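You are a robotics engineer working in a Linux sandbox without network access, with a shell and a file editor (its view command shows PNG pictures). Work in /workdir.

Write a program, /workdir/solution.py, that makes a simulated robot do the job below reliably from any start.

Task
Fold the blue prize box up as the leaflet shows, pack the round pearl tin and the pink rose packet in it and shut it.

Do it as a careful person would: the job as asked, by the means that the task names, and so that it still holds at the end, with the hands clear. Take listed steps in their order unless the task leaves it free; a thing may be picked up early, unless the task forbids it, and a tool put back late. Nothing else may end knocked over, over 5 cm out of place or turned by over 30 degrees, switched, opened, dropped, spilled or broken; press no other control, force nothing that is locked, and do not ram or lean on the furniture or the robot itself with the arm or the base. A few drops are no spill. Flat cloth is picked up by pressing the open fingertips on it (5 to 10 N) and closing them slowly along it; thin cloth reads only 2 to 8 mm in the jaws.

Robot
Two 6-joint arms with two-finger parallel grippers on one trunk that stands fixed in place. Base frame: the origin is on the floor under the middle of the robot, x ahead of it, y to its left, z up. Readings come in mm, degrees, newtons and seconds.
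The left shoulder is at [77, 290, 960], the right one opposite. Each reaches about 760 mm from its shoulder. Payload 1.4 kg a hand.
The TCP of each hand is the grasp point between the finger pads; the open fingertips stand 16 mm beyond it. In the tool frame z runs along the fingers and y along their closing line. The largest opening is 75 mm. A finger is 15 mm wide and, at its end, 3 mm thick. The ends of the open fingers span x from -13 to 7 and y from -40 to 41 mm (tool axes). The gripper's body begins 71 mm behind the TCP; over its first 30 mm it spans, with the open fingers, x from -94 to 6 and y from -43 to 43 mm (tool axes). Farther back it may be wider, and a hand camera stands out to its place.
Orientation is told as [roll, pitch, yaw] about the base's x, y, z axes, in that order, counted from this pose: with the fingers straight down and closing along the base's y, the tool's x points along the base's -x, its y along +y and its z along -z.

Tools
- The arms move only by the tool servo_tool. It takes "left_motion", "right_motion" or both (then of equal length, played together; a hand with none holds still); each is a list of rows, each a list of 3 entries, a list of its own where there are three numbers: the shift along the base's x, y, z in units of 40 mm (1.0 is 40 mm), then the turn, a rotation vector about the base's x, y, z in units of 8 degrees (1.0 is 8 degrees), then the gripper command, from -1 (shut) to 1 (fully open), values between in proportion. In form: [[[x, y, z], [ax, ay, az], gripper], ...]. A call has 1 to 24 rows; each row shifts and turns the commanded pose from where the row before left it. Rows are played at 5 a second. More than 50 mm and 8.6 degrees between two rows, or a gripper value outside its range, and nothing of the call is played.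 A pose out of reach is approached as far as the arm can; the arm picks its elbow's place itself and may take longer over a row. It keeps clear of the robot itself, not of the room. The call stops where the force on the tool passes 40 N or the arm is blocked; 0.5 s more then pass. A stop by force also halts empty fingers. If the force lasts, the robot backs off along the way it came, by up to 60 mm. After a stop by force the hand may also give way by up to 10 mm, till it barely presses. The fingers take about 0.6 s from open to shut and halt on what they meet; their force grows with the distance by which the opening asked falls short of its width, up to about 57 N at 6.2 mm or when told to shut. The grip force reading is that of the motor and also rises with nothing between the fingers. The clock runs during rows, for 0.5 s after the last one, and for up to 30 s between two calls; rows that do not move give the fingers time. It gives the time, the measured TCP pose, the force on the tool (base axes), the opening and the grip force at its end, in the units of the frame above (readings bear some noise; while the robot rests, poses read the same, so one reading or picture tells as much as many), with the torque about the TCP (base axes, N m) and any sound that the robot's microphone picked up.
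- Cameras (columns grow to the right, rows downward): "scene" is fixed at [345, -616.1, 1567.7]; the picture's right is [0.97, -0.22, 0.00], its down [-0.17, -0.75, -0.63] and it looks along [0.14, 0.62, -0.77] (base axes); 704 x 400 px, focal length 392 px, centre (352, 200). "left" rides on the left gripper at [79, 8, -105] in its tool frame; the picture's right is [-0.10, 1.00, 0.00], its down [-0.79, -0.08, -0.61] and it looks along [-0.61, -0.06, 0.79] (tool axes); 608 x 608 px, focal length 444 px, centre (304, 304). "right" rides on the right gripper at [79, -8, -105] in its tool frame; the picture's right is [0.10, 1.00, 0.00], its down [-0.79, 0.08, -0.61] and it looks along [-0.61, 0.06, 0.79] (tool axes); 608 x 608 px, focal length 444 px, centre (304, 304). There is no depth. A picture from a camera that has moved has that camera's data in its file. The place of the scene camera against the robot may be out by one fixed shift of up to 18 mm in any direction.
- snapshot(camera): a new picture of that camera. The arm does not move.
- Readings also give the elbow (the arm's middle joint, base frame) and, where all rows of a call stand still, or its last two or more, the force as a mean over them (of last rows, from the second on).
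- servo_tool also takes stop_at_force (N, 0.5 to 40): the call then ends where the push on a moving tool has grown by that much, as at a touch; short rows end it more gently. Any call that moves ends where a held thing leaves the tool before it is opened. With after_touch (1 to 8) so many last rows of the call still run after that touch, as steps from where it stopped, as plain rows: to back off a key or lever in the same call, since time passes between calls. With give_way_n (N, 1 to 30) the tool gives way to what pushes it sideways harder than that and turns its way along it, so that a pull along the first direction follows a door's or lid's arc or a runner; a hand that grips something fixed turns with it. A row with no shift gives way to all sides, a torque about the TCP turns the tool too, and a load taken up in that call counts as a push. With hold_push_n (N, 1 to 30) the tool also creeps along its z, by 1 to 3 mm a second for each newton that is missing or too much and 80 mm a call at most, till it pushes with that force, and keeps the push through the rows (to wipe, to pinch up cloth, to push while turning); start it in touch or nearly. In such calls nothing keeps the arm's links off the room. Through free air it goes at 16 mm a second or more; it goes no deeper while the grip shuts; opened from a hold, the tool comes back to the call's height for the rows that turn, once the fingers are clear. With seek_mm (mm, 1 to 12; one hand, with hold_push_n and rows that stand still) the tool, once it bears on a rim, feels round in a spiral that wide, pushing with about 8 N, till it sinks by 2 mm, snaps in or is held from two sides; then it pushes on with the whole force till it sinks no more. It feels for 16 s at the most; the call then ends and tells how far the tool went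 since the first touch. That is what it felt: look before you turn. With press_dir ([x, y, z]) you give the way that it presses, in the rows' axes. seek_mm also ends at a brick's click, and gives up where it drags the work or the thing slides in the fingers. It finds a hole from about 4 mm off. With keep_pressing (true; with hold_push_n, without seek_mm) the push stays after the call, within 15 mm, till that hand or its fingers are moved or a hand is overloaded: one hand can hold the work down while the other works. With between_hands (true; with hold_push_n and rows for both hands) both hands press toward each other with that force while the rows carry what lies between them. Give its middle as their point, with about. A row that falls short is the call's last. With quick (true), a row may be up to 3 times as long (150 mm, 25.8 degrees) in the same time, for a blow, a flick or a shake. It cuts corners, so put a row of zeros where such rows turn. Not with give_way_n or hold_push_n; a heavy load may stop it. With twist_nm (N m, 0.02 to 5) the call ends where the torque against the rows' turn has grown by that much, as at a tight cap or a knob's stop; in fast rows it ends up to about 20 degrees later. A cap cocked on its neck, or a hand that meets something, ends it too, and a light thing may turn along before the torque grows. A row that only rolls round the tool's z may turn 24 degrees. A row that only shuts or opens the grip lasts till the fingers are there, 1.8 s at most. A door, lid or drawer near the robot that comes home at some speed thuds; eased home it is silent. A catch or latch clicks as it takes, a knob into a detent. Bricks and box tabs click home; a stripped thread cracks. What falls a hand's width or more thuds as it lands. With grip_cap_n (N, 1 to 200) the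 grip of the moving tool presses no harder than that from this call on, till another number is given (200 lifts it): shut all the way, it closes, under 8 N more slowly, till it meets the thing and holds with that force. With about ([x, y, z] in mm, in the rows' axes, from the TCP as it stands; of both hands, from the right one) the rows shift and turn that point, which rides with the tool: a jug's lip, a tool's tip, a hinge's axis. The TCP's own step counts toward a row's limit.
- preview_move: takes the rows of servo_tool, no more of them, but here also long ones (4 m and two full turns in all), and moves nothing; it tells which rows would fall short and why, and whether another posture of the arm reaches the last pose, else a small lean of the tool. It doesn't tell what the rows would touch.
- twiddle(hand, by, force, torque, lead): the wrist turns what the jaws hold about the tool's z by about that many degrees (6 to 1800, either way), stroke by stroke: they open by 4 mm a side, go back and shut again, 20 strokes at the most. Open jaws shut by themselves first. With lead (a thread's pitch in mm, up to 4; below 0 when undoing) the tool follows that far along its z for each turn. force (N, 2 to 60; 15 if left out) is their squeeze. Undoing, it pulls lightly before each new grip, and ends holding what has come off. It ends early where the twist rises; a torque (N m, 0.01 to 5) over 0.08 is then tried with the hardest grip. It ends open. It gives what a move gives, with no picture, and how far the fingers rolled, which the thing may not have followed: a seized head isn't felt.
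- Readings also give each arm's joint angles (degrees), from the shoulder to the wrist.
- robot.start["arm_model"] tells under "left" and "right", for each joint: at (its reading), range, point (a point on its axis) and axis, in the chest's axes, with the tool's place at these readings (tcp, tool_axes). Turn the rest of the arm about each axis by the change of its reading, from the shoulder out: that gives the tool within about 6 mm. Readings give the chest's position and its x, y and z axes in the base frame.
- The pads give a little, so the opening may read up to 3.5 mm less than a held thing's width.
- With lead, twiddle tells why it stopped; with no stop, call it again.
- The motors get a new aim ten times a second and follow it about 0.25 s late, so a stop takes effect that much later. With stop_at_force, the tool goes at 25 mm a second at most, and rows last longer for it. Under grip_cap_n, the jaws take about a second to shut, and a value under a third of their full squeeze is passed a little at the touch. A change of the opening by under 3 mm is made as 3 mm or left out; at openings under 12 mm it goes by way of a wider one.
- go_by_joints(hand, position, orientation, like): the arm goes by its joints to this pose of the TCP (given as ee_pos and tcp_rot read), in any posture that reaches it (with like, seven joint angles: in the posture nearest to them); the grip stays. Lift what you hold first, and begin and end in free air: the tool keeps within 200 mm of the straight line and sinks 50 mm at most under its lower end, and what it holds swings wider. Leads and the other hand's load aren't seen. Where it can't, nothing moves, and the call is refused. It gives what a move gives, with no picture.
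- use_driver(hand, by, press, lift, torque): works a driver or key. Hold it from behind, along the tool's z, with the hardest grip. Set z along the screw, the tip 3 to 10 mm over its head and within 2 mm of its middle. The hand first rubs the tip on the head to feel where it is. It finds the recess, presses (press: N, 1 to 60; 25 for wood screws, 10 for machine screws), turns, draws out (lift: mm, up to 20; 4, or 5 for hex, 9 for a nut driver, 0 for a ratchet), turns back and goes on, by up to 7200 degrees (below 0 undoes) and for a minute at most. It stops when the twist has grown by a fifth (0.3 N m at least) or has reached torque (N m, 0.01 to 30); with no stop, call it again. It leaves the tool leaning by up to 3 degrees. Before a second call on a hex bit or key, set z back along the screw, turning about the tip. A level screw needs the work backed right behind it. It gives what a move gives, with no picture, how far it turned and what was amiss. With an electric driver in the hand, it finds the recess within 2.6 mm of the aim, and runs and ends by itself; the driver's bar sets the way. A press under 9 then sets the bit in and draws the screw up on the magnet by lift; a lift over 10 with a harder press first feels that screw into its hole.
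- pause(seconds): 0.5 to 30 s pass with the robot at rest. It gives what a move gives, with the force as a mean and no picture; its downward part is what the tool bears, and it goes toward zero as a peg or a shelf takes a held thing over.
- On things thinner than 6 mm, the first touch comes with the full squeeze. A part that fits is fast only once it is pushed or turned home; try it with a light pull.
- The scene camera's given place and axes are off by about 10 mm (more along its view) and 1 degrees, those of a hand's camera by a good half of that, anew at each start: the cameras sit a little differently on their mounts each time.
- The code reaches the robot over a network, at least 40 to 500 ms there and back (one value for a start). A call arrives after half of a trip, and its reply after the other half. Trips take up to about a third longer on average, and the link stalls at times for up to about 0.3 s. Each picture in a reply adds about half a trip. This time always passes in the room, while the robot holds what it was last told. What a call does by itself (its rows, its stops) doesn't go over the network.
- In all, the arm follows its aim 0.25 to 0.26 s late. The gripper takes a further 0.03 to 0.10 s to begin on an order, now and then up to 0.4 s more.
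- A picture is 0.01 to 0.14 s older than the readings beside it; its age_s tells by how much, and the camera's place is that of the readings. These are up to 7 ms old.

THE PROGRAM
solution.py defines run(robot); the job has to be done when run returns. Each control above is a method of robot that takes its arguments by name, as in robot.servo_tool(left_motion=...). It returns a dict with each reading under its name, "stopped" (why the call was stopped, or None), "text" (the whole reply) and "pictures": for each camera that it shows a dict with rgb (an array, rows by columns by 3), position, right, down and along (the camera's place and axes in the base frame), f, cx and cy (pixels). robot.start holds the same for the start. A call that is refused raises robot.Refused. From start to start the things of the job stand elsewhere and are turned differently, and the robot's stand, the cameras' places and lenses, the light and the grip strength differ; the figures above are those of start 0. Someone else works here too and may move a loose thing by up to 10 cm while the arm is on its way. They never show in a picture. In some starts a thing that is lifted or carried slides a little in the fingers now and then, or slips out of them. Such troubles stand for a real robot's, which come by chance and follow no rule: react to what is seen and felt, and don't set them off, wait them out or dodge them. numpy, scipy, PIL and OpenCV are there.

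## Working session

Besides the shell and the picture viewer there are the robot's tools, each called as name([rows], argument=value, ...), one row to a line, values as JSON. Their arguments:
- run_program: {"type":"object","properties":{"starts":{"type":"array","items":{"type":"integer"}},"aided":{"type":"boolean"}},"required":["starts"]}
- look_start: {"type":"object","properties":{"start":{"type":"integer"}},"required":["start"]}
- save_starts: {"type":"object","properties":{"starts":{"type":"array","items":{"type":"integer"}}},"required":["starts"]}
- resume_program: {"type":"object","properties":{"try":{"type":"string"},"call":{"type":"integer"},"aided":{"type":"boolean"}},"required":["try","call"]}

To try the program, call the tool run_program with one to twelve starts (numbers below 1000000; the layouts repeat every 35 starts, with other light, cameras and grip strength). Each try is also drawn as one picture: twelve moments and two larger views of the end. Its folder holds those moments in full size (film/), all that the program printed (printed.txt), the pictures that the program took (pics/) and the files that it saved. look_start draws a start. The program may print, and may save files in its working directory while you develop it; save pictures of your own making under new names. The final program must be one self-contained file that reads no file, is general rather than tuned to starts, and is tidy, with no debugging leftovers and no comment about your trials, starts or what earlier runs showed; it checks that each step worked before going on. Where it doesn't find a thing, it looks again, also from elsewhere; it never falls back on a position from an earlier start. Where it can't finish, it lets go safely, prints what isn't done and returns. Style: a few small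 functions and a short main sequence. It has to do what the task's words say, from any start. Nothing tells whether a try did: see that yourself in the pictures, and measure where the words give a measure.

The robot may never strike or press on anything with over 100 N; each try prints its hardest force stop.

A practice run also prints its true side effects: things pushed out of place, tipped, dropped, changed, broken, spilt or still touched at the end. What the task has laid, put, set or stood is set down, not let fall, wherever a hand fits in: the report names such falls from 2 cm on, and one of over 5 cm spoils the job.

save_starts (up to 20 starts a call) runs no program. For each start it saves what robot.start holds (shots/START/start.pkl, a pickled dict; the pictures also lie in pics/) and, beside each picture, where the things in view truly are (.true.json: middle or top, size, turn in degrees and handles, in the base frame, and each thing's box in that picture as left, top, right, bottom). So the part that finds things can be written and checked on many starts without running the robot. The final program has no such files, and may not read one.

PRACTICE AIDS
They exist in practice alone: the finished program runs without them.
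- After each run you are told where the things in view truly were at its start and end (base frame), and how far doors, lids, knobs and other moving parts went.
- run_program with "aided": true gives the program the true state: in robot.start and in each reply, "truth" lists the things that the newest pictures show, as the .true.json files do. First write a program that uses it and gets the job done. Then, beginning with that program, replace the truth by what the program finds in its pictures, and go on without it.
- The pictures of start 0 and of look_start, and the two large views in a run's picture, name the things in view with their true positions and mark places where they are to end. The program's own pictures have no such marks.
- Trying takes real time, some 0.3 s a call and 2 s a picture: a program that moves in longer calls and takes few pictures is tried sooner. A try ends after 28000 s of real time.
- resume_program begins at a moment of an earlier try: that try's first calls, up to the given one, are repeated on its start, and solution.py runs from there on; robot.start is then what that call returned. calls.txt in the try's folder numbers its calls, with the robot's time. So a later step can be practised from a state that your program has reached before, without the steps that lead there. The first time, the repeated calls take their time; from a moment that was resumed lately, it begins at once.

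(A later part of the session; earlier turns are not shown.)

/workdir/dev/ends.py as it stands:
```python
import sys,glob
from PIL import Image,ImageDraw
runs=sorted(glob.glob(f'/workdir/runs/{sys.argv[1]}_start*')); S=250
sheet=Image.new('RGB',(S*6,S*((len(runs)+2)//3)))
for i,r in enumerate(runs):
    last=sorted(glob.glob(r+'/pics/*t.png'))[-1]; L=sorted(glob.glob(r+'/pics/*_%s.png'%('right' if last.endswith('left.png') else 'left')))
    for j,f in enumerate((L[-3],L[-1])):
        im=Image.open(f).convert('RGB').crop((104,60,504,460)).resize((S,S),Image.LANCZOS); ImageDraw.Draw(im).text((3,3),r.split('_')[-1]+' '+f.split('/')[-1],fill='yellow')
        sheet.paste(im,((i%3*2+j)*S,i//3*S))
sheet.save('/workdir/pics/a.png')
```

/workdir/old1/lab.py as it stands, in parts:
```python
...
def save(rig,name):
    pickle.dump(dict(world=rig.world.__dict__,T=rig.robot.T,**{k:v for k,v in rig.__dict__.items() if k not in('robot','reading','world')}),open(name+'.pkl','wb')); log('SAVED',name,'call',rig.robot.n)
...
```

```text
truly, at the end (base frame, mm): blue prize box middle [400.0, 75.0, 751.0], turned 179.0 degrees; blue prize box wall top middle [401.0, 154.0, 800.0], turned to 81.0 degrees (shut 90.0, open 0.0); blue prize box front wall middle [401.0, 157.0, 776.0], turned to 89.5 degrees (shut 90.0, open 0.0); blue prize box inner wall middle [401.0, 150.0, 777.0], turned to 98.0 degrees (shut 90.0, open 0.0); blue prize box lid middle [399.0, 68.0, 796.0], turned to 94.9 degrees (shut 90.0, open 0.0); blue prize box right side middle [308.0, 77.0, 776.0], turned to 90.1 degrees (shut 90.0, open 0.0); blue prize box right lid wing middle [314.0, 72.0, 778.0], turned to 95.8 degrees (shut 90.0, open 0.0); blue prize box left lid wing middle [483.0, 69.0, 778.0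], turned to 99.7 degrees (shut 90.0, open 0.0); blue prize box left side middle [491.0, 74.0, 776.0], turned to 89.7 degrees (shut 90.0, open 0.0); blue prize box back wall middle [398.0, -7.0, 776.0], turned to 87.6 degrees (shut 90.0, open 0.0); box leaflet middle [748.0, -184.0, 883.0], turned -99.0 degrees
truly, parts that move: blue prize box right back ear turns from 90 (shut) to 0 (open) degrees: 0 at the start, -13.6 to 154.5 on the way, 88.1 at the end; blue prize box right lid wing turns from 90 (shut) to 0 (open) degrees: 0 at the start, 0 to 164.3 on the way, 95.8 at the end; blue prize box back wall turns from 90 (shut) to 0 (open) degrees: -0 at the start, -1.2 to 90.5 on the way, 87.6 at the end; blue prize box lid turns from 90 (shut) to 0 (open) degrees: 0 at the start, -1.1 to 94.9 on the way, 94.9 at the end; blue prize box right side turns from 90 (shut) to 0 (open) degrees: 0 at the start, -0.2 to 141.1 on the way, 90.1 at the end; blue prize box right front ear turns from 90 (shut) to 0 (open) degrees: -0 at the start, -13.7 to 150.1 on the way, 89.6 at the end; blue prize box lid flap turns from 90 (shut) to 0 (open) degrees: 0 at the start, 0 to 121.8 on the way, 84.8 at the end; blue prize box inner wall turns from 90 (shut) to 0 (open) degrees: 0 at the start, 0 to 109.6 on the way, 98 at the end

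start 156: the program ran to its end; ended at 747 s after 412 calls; force stops 0; side effects: none; picture: runs/110_start156/film.png
truly, at the start (base frame, mm): blue prize box middle [475.0, -70.0, 751.0], turned 165.0 degrees; round pearl tin middle [627.0, 237.0, 760.0], turned 117.0 degrees; blue prize box inside top [475.0, -72.0, 753.0], turned 165.0 degrees; pink rose packet middle [514.0, -497.0, 760.0], turned 119.0 degrees; blue prize box right lid wing middle [319.0, -245.0, 751.0], turned to 0.0 degrees (shut 90.0, open 0.0); blue prize box right back ear middle [336.0, -142.0, 751.0], turned to 0.0 degrees (shut 90.0, open 0.0); blue prize box lid middle [422.0, -270.0, 751.0], turned to 0.0 degrees (shut 90.0, open 0.0); blue prize box back wall middle [448.0, -173.0, 751.0], turned to -0.0 degrees (shut 90.0, open 0.0); blue prize box right side middle [363.0, -40.0, 751.0], turned to 0.0 degrees (shut 90.0, open 0.0); blue prize box lid flap middle [397.0, -362.0, 751.0], turned to 0.0 degrees (shut 90.0, open 0.0); blue prize box left lid wing middle [523.0, -300.0, 751.0], turned to 0.0 degrees (shut 90.0, open 0.0); blue prize box left back ear middle [559.0, -202.0, 751.0], turned to 0.0 degrees (shut 90.0, open 0.0); blue prize box left side middle [587.0, -100.0, 751.0], turned to 0.0 degrees (shut 90.0, open 0.0); blue prize box right front ear middle [391.0, 63.0, 751.0], turned to -0.0 degrees (shut 90.0, open 0.0); blue prize box front wall middle [502.0, 32.0, 751.0], turned to -0.0 degrees (shut 90.0, open 0.0); blue prize box wall top middle [510.0, 58.0, 751.0], turned to -0.0 degrees (shut 90.0, open 0.0)
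truly, at the end (base frame, mm): blue prize box middle [395.0, 91.0, 751.0], turned -173.0 degrees; blue prize box wall top middle [385.0, 169.0, 800.0], turned to 80.8 degrees (shut 90.0, open 0.0); blue prize box front wall middle [385.0, 173.0, 776.0], turned to 89.5 degrees (shut 90.0, open 0.0); blue prize box inner wall middle [386.0, 166.0, 777.0], turned to 98.3 degrees (shut 90.0, open 0.0); blue prize box lid middle [396.0, 84.0, 796.0], turned to 94.9 degrees (shut 90.0, open 0.0); blue prize box right side middle [305.0, 80.0, 776.0], turned to 90.6 degrees (shut 90.0, open 0.0); blue prize box right lid wing middle [311.0, 76.0, 778.0], turned to 92.7 degrees (shut 90.0, open 0.0); blue prize box left lid wing middle [479.0, 97.0, 778.0], turned to 100.6 degrees (shut 90.0, open 0.0); blue prize box left side middle [486.0, 103.0, 776.0], turned to 89.6 degrees (shut 90.0, open 0.0); blue prize box back wall middle [406.0, 10.0, 776.0], turned to 87.6 degrees (shut 90.0, open 0.0); box leaflet middle [734.0, -208.0, 883.0], turned -93.0 degrees
truly, parts that move: blue prize box right lid wing turns from 90 (shut) to 0 (open) degrees: 0 at the start, 0 to 158.7 on the way, 92.7 at the end; blue prize box right back ear turns from 90 (shut) to 0 (open) degrees: 0 at the start, -11 to 152.1 on the way, 89.5 at the end; blue prize box lid turns from 90 (shut) to 0 (open) degrees: 0 at the start, -0.7 to 94.9 on the way, 94.9 at the end; blue prize box back wall turns from 90 (shut) to 0 (open) degrees: -0 at the start, -1.5 to 90.5 on the way, 87.6 at the end; blue prize box right side turns from 90 (shut) to 0 (open) degrees: 0 at the start, -1.4 to 139.8 on the way, 90.6 at the end; blue prize box lid flap turns from 90 (shut) to 0 (open) degrees: 0 at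 the start, 0 to 117.6 on the way, 84.8 at the end; blue prize box left lid wing turns from 90 (shut) to 0 (open) degrees: 0 at the start, 0 to 172 on the way, 100.6 at the end; blue prize box left back ear turns from 90 (shut) to 0 (open) degrees: 0 at the start, -7.6 to 149.5 on the way, 89.7 at the end

start 157: the program ran to its end; ended at 845 s after 389 calls; force stops 0; side effects: none; picture: runs/110_start157/film.png
truly, at the start (base frame, mm): blue prize box middle [440.0, -26.0, 751.0], turned -169.0 degrees; round pearl tin middle [566.0, 342.0, 760.0], turned 153.0 degrees; pink rose packet middle [544.0, -440.0, 760.0], turned -129.0 degrees; blue prize box right lid wing middle [375.0, -251.0, 751.0], turned to 0.0 degrees (shut 90.0, open 0.0); blue prize box lid flap middle [496.0, -322.0, 751.0], turned to 0.0 degrees (shut 90.0, open 0.0); blue prize box lid middle [478.0, -228.0, 751.0], turned to 0.0 degrees (shut 90.0, open 0.0); blue prize box right back ear middle [346.0, -150.0, 751.0], turned to 0.0 degrees (shut 90.0, open 0.0); blue prize box inner wall middle [410.0, 132.0, 751.0], turned to 0.0 degrees (shut 90.0, open 0.0); blue prize box wall top middle [415.0, 105.0, 751.0], turned to -0.0 degrees (shut 90.0, open 0.0); blue prize box front wall middle [420.0, 78.0, 751.0], turned to -0.0 degrees (shut 90.0, open 0.0)
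truly, at the end (base frame, mm): blue prize box middle [394.0, 83.0, 751.0], turned 178.0 degrees; blue prize box wall top middle [397.0, 161.0, 800.0], turned to 79.6 degrees (shut 90.0, open 0.0); blue prize box front wall middle [397.0, 164.0, 776.0], turned to 89.5 degrees (shut 90.0, open 0.0); blue prize box inner wall middle [397.0, 157.0, 777.0], turned to 99.4 degrees (shut 90.0, open 0.0); blue prize box lid middle [394.0, 76.0, 796.0], turned to 94.8 degrees (shut 90.0, open 0.0); blue prize box right side middle [303.0, 85.0, 776.0], turned to 89.6 degrees (shut 90.0, open 0.0); blue prize box right lid wing middle [309.0, 81.0, 778.0], turned to 95.7 degrees (shut 90.0, open 0.0); blue prize box left side middle [486.0, 80.0, 776.0], turned to 89.7 degrees (shut 90.0, open 0.0); blue prize box back wall middle [392.0, 0.0, 776.0], turned to 87.6 degrees (shut 90.0, open 0.0)
truly, parts that move: blue prize box right lid wing turns from 90 (shut) to 0 (open) degrees: 0 at the start, 0 to 162.8 on the way, 95.7 at the end; blue prize box lid flap turns from 90 (shut) to 0 (open) degrees: 0 at the start, 0 to 124.5 on the way, 84.9 at the end; blue prize box lid turns from 90 (shut) to 0 (open) degrees: 0 at the start, -0.8 to 94.8 on the way, 94.8 at the end; blue prize box right back ear turns from 90 (shut) to 0 (open) degrees: 0 at the start, -16.1 to 155.3 on the way, 89.5 at the end; blue prize box inner wall turns from 90 (shut) to 0 (open) degrees: 0 at the start, 0 to 100.9 on the way, 99.4 at the end; blue prize box wall top turns from 90 (shut) to 0 (open) degrees: -0 at the start, -0 to 98.1 on the way, 79.6 at the end; blue prize box front wall turns from 90 (shut) to 0 (open) degrees: -0 at the start, -0 to 90.7 on the way, 89.5 at the end;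 blue prize box back wall turns from 90 (shut) to 0 (open) degrees: -0 at the start, -1.2 to 90.5 on the way, 87.6 at the end

start 158: the program ran to its end; ended at 849 s after 432 calls; force stops 0; side effects: none; picture: runs/110_start158/film.png
truly, at the start (base frame, mm): blue prize box middle [478.0, 3.0, 751.0], turned -174.0 degrees; round pearl tin middle [646.0, 338.0, 760.0], turned 133.0 degrees; blue prize box inside top [478.0, 1.0, 753.0], turned -174.0 degrees; pink rose packet middle [621.0, -415.0, 760.0], turned -64.0 degrees; blue prize box right lid wing middle [394.0, -216.0, 751.0], turned to 0.0 degrees (shut 90.0, open 0.0); blue prize box right back ear middle [374.0, -114.0, 751.0], turned to 0.0 degrees (shut 90.0, open 0.0); blue prize box lid middle [499.0, -203.0, 751.0], turned to 0.0 degrees (shut 90.0, open 0.0); blue prize box back wall middle [489.0, -103.0, 751.0], turned to -0.0 degrees (shut 90.0, open 0.0); blue prize box right side middle [363.0, -9.0, 751.0], turned to 0.0 degrees (shut 90.0, open 0.0); blue prize box lid flap middle [509.0, -298.0, 751.0], turned to 0.0 degrees (shut 90.0, open 0.0); blue prize box left lid wing middle [604.0, -195.0, 751.0], turned to 0.0 degrees (shut 90.0, open 0.0); blue prize box left back ear middle [603.0, -90.0, 751.0], turned to 0.0 degrees (shut 90.0, open 0.0); blue prize box right front ear middle [352.0, 98.0, 751.0], turned to -0.0 degrees (shut 90.0, open 0.0); blue prize box left side middle [593.0, 14.0, 751.0], turned to 0.0 degrees (shut 90.0, open 0.0); blue prize box front wall middle [467.0, 108.0, 751.0], turned to -0.0 degrees (shut 90.0, open 0.0); blue prize box wall top middle [464.0, 135.0, 751.0], turned to -0.0 degrees (shut 90.0, open 0.0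)
truly, at the end (base frame, mm): blue prize box middle [431.0, 78.0, 751.0], turned 177.0 degrees; blue prize box wall top middle [435.0, 157.0, 800.0], turned to 79.6 degrees (shut 90.0, open 0.0); blue prize box front wall middle [435.0, 160.0, 776.0], turned to 89.5 degrees (shut 90.0, open 0.0); blue prize box inner wall middle [435.0, 153.0, 777.0], turned to 99.4 degrees (shut 90.0, open 0.0); blue prize box lid flap middle [434.0, 148.0, 777.0], turned to 86.1 degrees (shut 90.0, open 0.0); blue prize box right side middle [339.0, 83.0, 776.0], turned to 89.4 degrees (shut 90.0, open 0.0); blue prize box right lid wing middle [345.0, 78.0, 779.0], turned to 92.5 degrees (shut 90.0, open 0.0); blue prize box lid middle [431.0, 71.0, 798.0], turned to 93.6 degrees (shut 90.0, open 0.0); blue prize box left side middle [523.0, 74.0, 776.0], turned to 89.4 degrees (shut 90.0, open 0.0); blue prize box right back ear middle [363.0, 3.0, 776.0], turned to 89.4 degrees (shut 90.0, open 0.0); blue prize box back wall middle [427.0, -4.0, 776.0], turned to 87.5 degrees (shut 90.0, open 0.0)
truly, parts that move: blue prize box right lid wing turns from 90 (shut) to 0 (open) degrees: 0 at the start, -1.9 to 157.8 on the way, 92.5 at the end; blue prize box right back ear turns from 90 (shut) to 0 (open) degrees: 0 at the start, -13.2 to 152 on the way, 89.4 at the end; blue prize box lid turns from 90 (shut) to 0 (open) degrees: 0 at the start, -0.7 to 93.6 on the way, 93.6 at the end; blue prize box back wall turns from 90 (shut) to 0 (open) degrees: -0 at the start, -1.3 to 90.5 on the way, 87.5 at the end; blue prize box right side turns from 90 (shut) to 0 (open) degrees: 0 at the start, -1 to 141 on the way, 89.4 at the end; blue prize box lid flap turns from 90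 (shut) to 0 (open) degrees: 0 at the start, 0 to 119.5 on the way, 86.1 at the end; blue prize box left lid wing turns from 90 (shut) to 0 (open) degrees: 0 at the start, 0 to 170.4 on the way, 99.3 at the end; blue prize box left back ear turns from 90 (shut) to 0 (open) degrees: 0 at the start, -11.1 to 148.3 on the way, 89.6 at the end

start 169: the program ran to its end; ended at 862 s after 444 calls; force stops 0; side effects: none; picture: runs/110_start169/film.png
truly, at the start (base frame, mm): blue prize box middle [418.0, 34.0, 751.0], turned 177.0 degrees; round pearl tin middle [476.0, 351.0, 760.0], turned -14.0 degrees; blue prize box inside top [418.0, 33.0, 753.0], turned 177.0 degrees; pink rose packet middle [565.0, -345.0, 760.0], turned -153.0 degrees; blue prize box right front ear middle [308.0, 147.0, 751.0], turned to -0.0 degrees (shut 90.0, open 0.0); blue prize box right side middle [303.0, 40.0, 751.0], turned to 0.0 degrees (shut 90.0, open 0.0); blue prize box front wall middle [424.0, 140.0, 751.0], turned to -0.0 degrees (shut 90.0, open 0.0); blue prize box wall top middle [425.0, 167.0, 751.0], turned to -0.0 degrees (shut 90.0, open 0.0); blue prize box inner wall middle [426.0, 194.0, 751.0], turned to 0.0 degrees (shut 90.0, open 0.0); blue prize box right back ear middle [298.0, -65.0, 751.0], turned to 0.0 degrees (shut 90.0, open 0.0); blue prize box back wall middle [413.0, -71.0, 751.0], turned to -0.0 degrees (shut 90.0, open 0.0); blue prize box left front ear middle [539.0, 136.0, 751.0], turned to -0.0 degrees (shut 90.0, open 0.0); blue prize box left side middle [534.0, 29.0, 751.0], turned to 0.0 degrees (shut 90.0, open 0.0); blue prize box lid flap middle [403.0, -268.0, 751.0], turned to 0.0 degrees (shut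 90.0, open 0.0); cotton craft rag middle [578.0, -622.0, 951.0], its own corners [[692.0, -512.0, 951.0], [474.0, -506.0, 951.0], [468.0, -726.0, 951.0], [686.0, -732.0, 951.0]], 100% lying open; blue prize box right lid wing middle [303.0, -170.0, 751.0], turned to 0.0 degrees (shut 90.0, open 0.0)
truly, at the end (base frame, mm): blue prize box middle [389.0, 105.0, 751.0], turned -176.0 degrees; blue prize box wall top middle [384.0, 183.0, 800.0], turned to 80.2 degrees (shut 90.0, open 0.0); blue prize box front wall middle [383.0, 187.0, 776.0], turned to 89.5 degrees (shut 90.0, open 0.0); blue prize box inner wall middle [384.0, 180.0, 777.0], turned to 98.8 degrees (shut 90.0, open 0.0); blue prize box lid middle [389.0, 98.0, 796.0], turned to 94.9 degrees (shut 90.0, open 0.0); blue prize box right side middle [297.0, 99.0, 776.0], turned to 89.8 degrees (shut 90.0, open 0.0); blue prize box right lid wing middle [304.0, 95.0, 778.0], turned to 95.8 degrees (shut 90.0, open 0.0); blue prize box left side middle [480.0, 111.0, 776.0], turned to 89.7 degrees (shut 90.0, open 0.0); blue prize box back wall middle [394.0, 23.0, 776.0], turned to 87.6 degrees (shut 90.0, open 0.0); box leaflet middle [696.0, -14.0, 883.0], turned -90.0 degrees
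truly, parts that move: blue prize box right front ear turns from 90 (shut) to 0 (open) degrees: -0 at the start, -11.5 to 149 on the way, 89.6 at the end; blue prize box right side turns from 90 (shut) to 0 (open) degrees: 0 at the start, 0 to 140.1 on the way, 89.8 at the end; blue prize box front wall turns from 90 (shut) to 0 (open) degrees: -0 at the start, -0 to 90.7 on the way, 89.5 at the end; blue prize box wall top turns from 90 (shut) to 0 (open) degrees: -0 at the start, -0 to 97.7 on the way, 80.2 at the end; blue prize box inner wall turns from 90 (shut) to 0 (open) degrees: 0 at the start, 0 to 104.5 on the way, 98.8 at the end; blue prize box right back ear turns from 90 (shut) to 0 (open) degrees: 0 at the start, -11.5 to 152 on the way, 89.4 at the end; blue prize box back wall turns from 90 (shut) to 0 (open) degrees: -0 at the start, -3.3 to 90.5 on the way, 87.6 at the end; blue prize box left front ear turns from 90 (shut) to 0 (open) degrees: -0 at the start, -10.5 to 152.4 on the way, 89.6 at the end

start 183: the program ran to its end; ended at 843 s after 458 calls; force stops 0; side effects: none; picture: runs/110_start183/film.png
truly, at the start (base frame, mm): blue prize box middle [492.0, -114.0, 751.0], turned -179.0 degrees; round pearl tin middle [446.0, 141.0, 760.0], turned 119.0 degrees; blue prize box inside top [492.0, -116.0, 753.0], turned -179.0 degrees; pink rose packet middle [598.0, -521.0, 760.0], turned -9.0 degrees; blue prize box right lid wing middle [389.0, -325.0, 751.0], turned to 0.0 degrees (shut 90.0, open 0.0); blue prize box lid flap middle [496.0, -417.0, 751.0], turned to 0.0 degrees (shut 90.0, open 0.0); blue prize box right back ear middle [378.0, -221.0, 751.0], turned to 0.0 degrees (shut 90.0,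 open 0.0); blue prize box lid middle [495.0, -321.0, 751.0], turned to 0.0 degrees (shut 90.0, open 0.0)
truly, at the end (base frame, mm): blue prize box middle [428.0, 84.0, 751.0], turned -178.0 degrees; blue prize box wall top middle [425.0, 162.0, 800.0], turned to 81.1 degrees (shut 90.0, open 0.0); blue prize box front wall middle [425.0, 165.0, 776.0], turned to 89.5 degrees (shut 90.0, open 0.0); blue prize box inner wall middle [425.0, 158.0, 777.0], turned to 97.9 degrees (shut 90.0, open 0.0); blue prize box lid middle [428.0, 77.0, 797.0], turned to 94.3 degrees (shut 90.0, open 0.0); blue prize box right side middle [336.0, 80.0, 776.0], turned to 89.5 degrees (shut 90.0, open 0.0); blue prize box right lid wing middle [343.0, 76.0, 778.0], turned to 95.1 degrees (shut 90.0, open 0.0); blue prize box left side middle [519.0, 87.0, 776.0], turned to 89.5 degrees (shut 90.0, open 0.0); blue prize box right back ear middle [366.0, 3.0, 776.0], turned to 89.6 degrees (shut 90.0, open 0.0); blue prize box back wall middle [431.0, 1.0, 776.0], turned to 87.6 degrees (shut 90.0, open 0.0)
truly, parts that move: blue prize box right lid wing turns from 90 (shut) to 0 (open) degrees: 0 at the start, -1.2 to 162.1 on the way, 95.1 at the end; blue prize box lid flap turns from 90 (shut) to 0 (open) degrees: 0 at the start, 0 to 124.2 on the way, 85.4 at the end; blue prize box right back ear turns from 90 (shut) to 0 (open) degrees: 0 at the start, -14.8 to 151.2 on the way, 89.6 at the end; blue prize box lid turns from 90 (shut) to 0 (open) degrees: 0 at the start, -0.9 to 94.3 on the way, 94.3 at the end; blue prize box right side turns from 90 (shut) to 0 (open) degrees: 0 at the start, -1.6 to 141.7 on the way, 89.5 at the end; blue prize box back wall turns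 from 90 (shut) to 0 (open) degrees: -0 at the start, -1.4 to 90.5 on the way, 87.6 at the end; blue prize box left lid wing turns from 90 (shut) to 0 (open) degrees: 0 at the start, 0 to 172 on the way, 100.7 at the end; blue prize box right front ear turns from 90 (shut) to 0 (open) degrees: -0 at the start, -14.8 to 143.6 on the way, 89.6 at the end
```

```bash
cd /workdir; md5sum solution.py runs/110_start183/solution.py; cat runs/110_start*/printed.txt | wc -c; python dev/ends.py 110; awk 'NF>4' runs/110_start154/calls.txt | head -3; python - <<'EOF'
import glob
from itertools import groupby
from PIL import Image,ImageDraw
S=112; runs=sorted(glob.glob('runs/110_start*')); rows=[]
for r in runs:
    C=[l.split() for l in open(r+'/calls.txt') if l[0].isdigit()]
    P=[p for p in sorted(glob.glob(r+'/pics/*.png')) if not p.split('/')[-1].startswith('000')]
    k=0; single=[]
    for name,g in groupby(C,key=lambda c:c[3]):
        g=list(g)
        if name=='snapshot':
            if len(g)==1: single.append((g[0][1],P[k]))
            k+=len(g)
    rows.append(single)
W=max(map(len,rows)); sheet=Image.new('RGB',(S*W,S*len(rows)))
for j,row in enumerate(rows):
    for i,(t,f) in enumerate(row):
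        im=Image.open(f).convert('RGB').resize((S,S),Image.LANCZOS); ImageDraw.Draw(im).text((2,S-12),runs[j][-3:]+' '+t,fill='yellow'); sheet.paste(im,(i*S,j*S))
sheet.save('pics/c.png')
EOF
```

```text
b9cb0c8ce21e815de6b8de9b9f7d5a36  solution.py
b9cb0c8ce21e815de6b8de9b9f7d5a36  runs/110_start183/solution.py
0
```

View /workdir/pics/a.png

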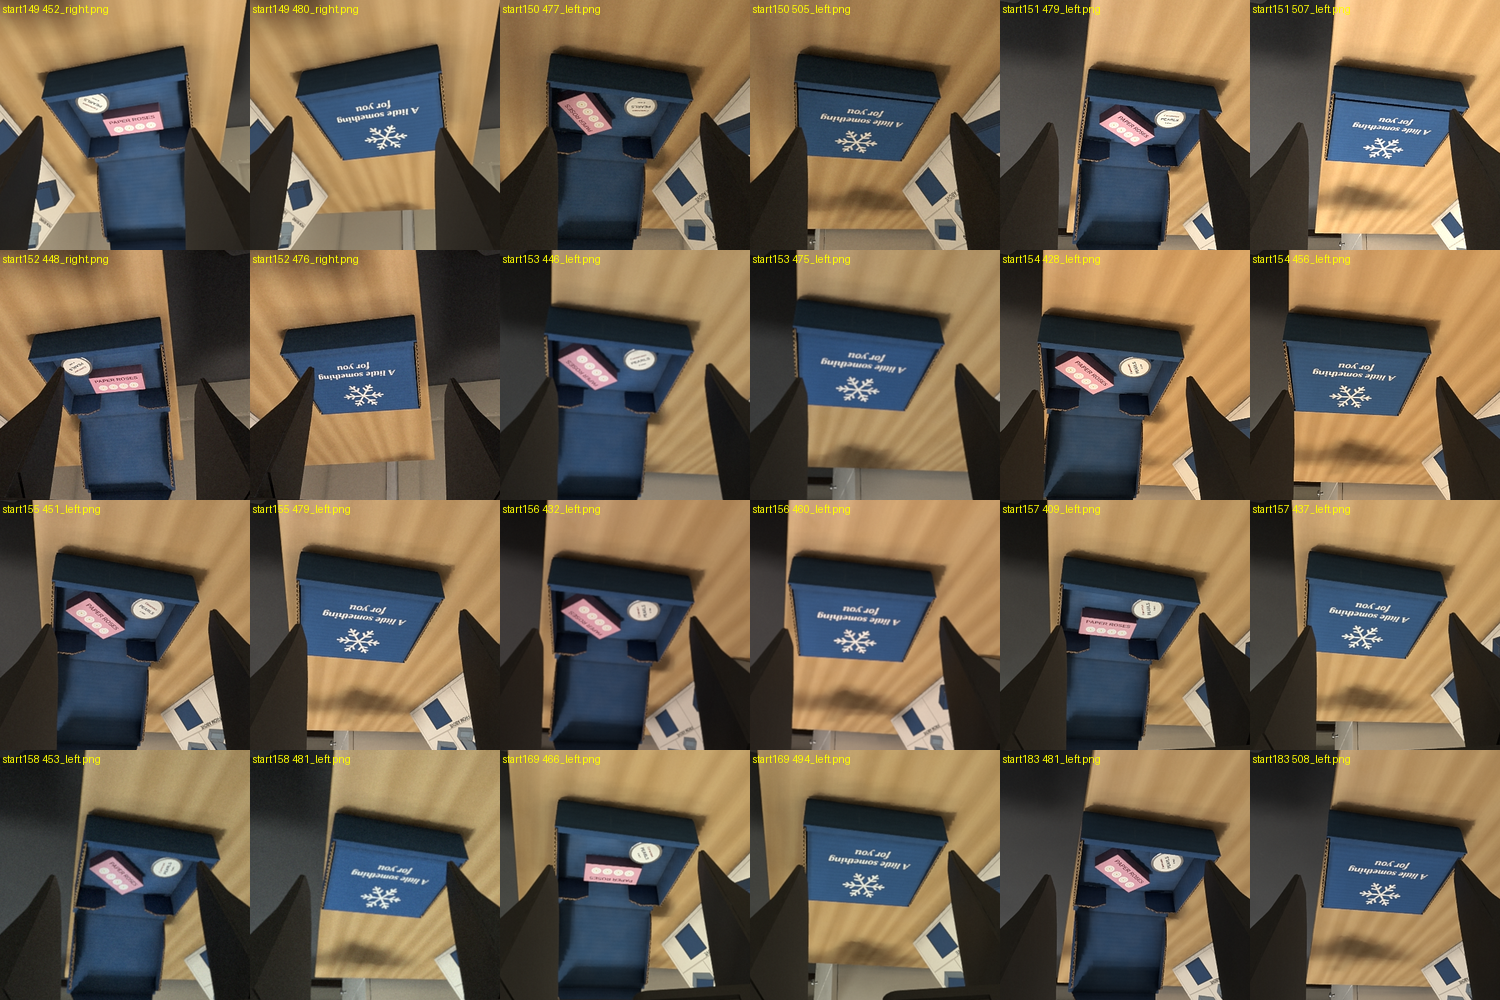

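View /workdir/pics/c.png

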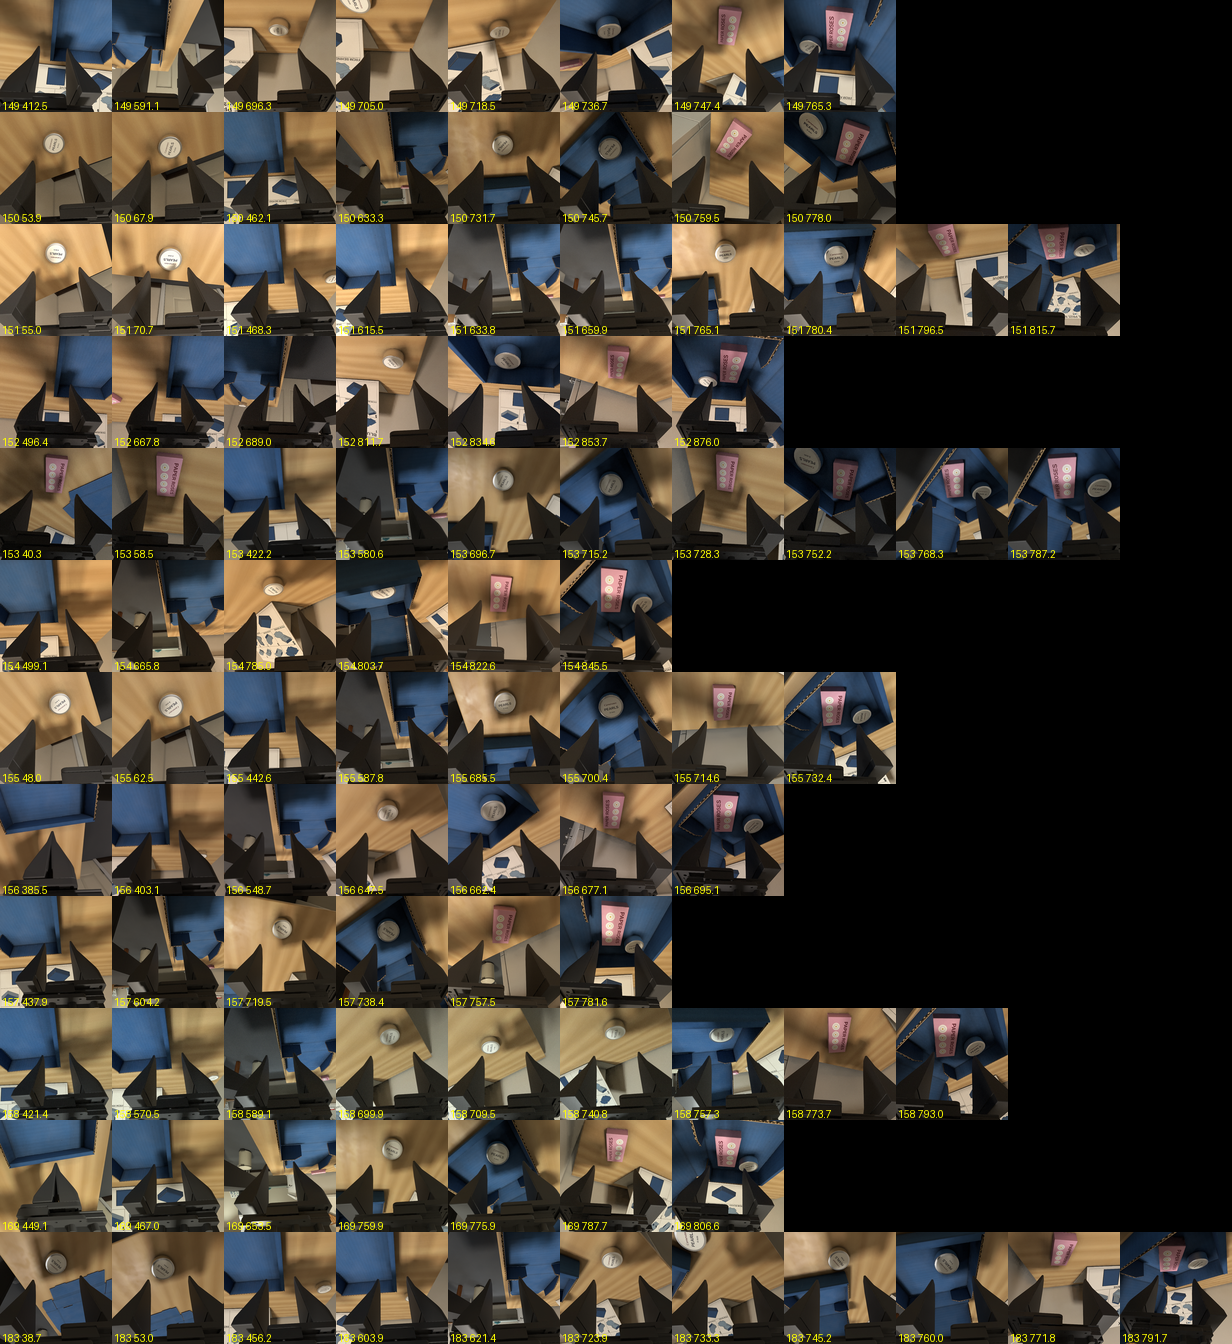

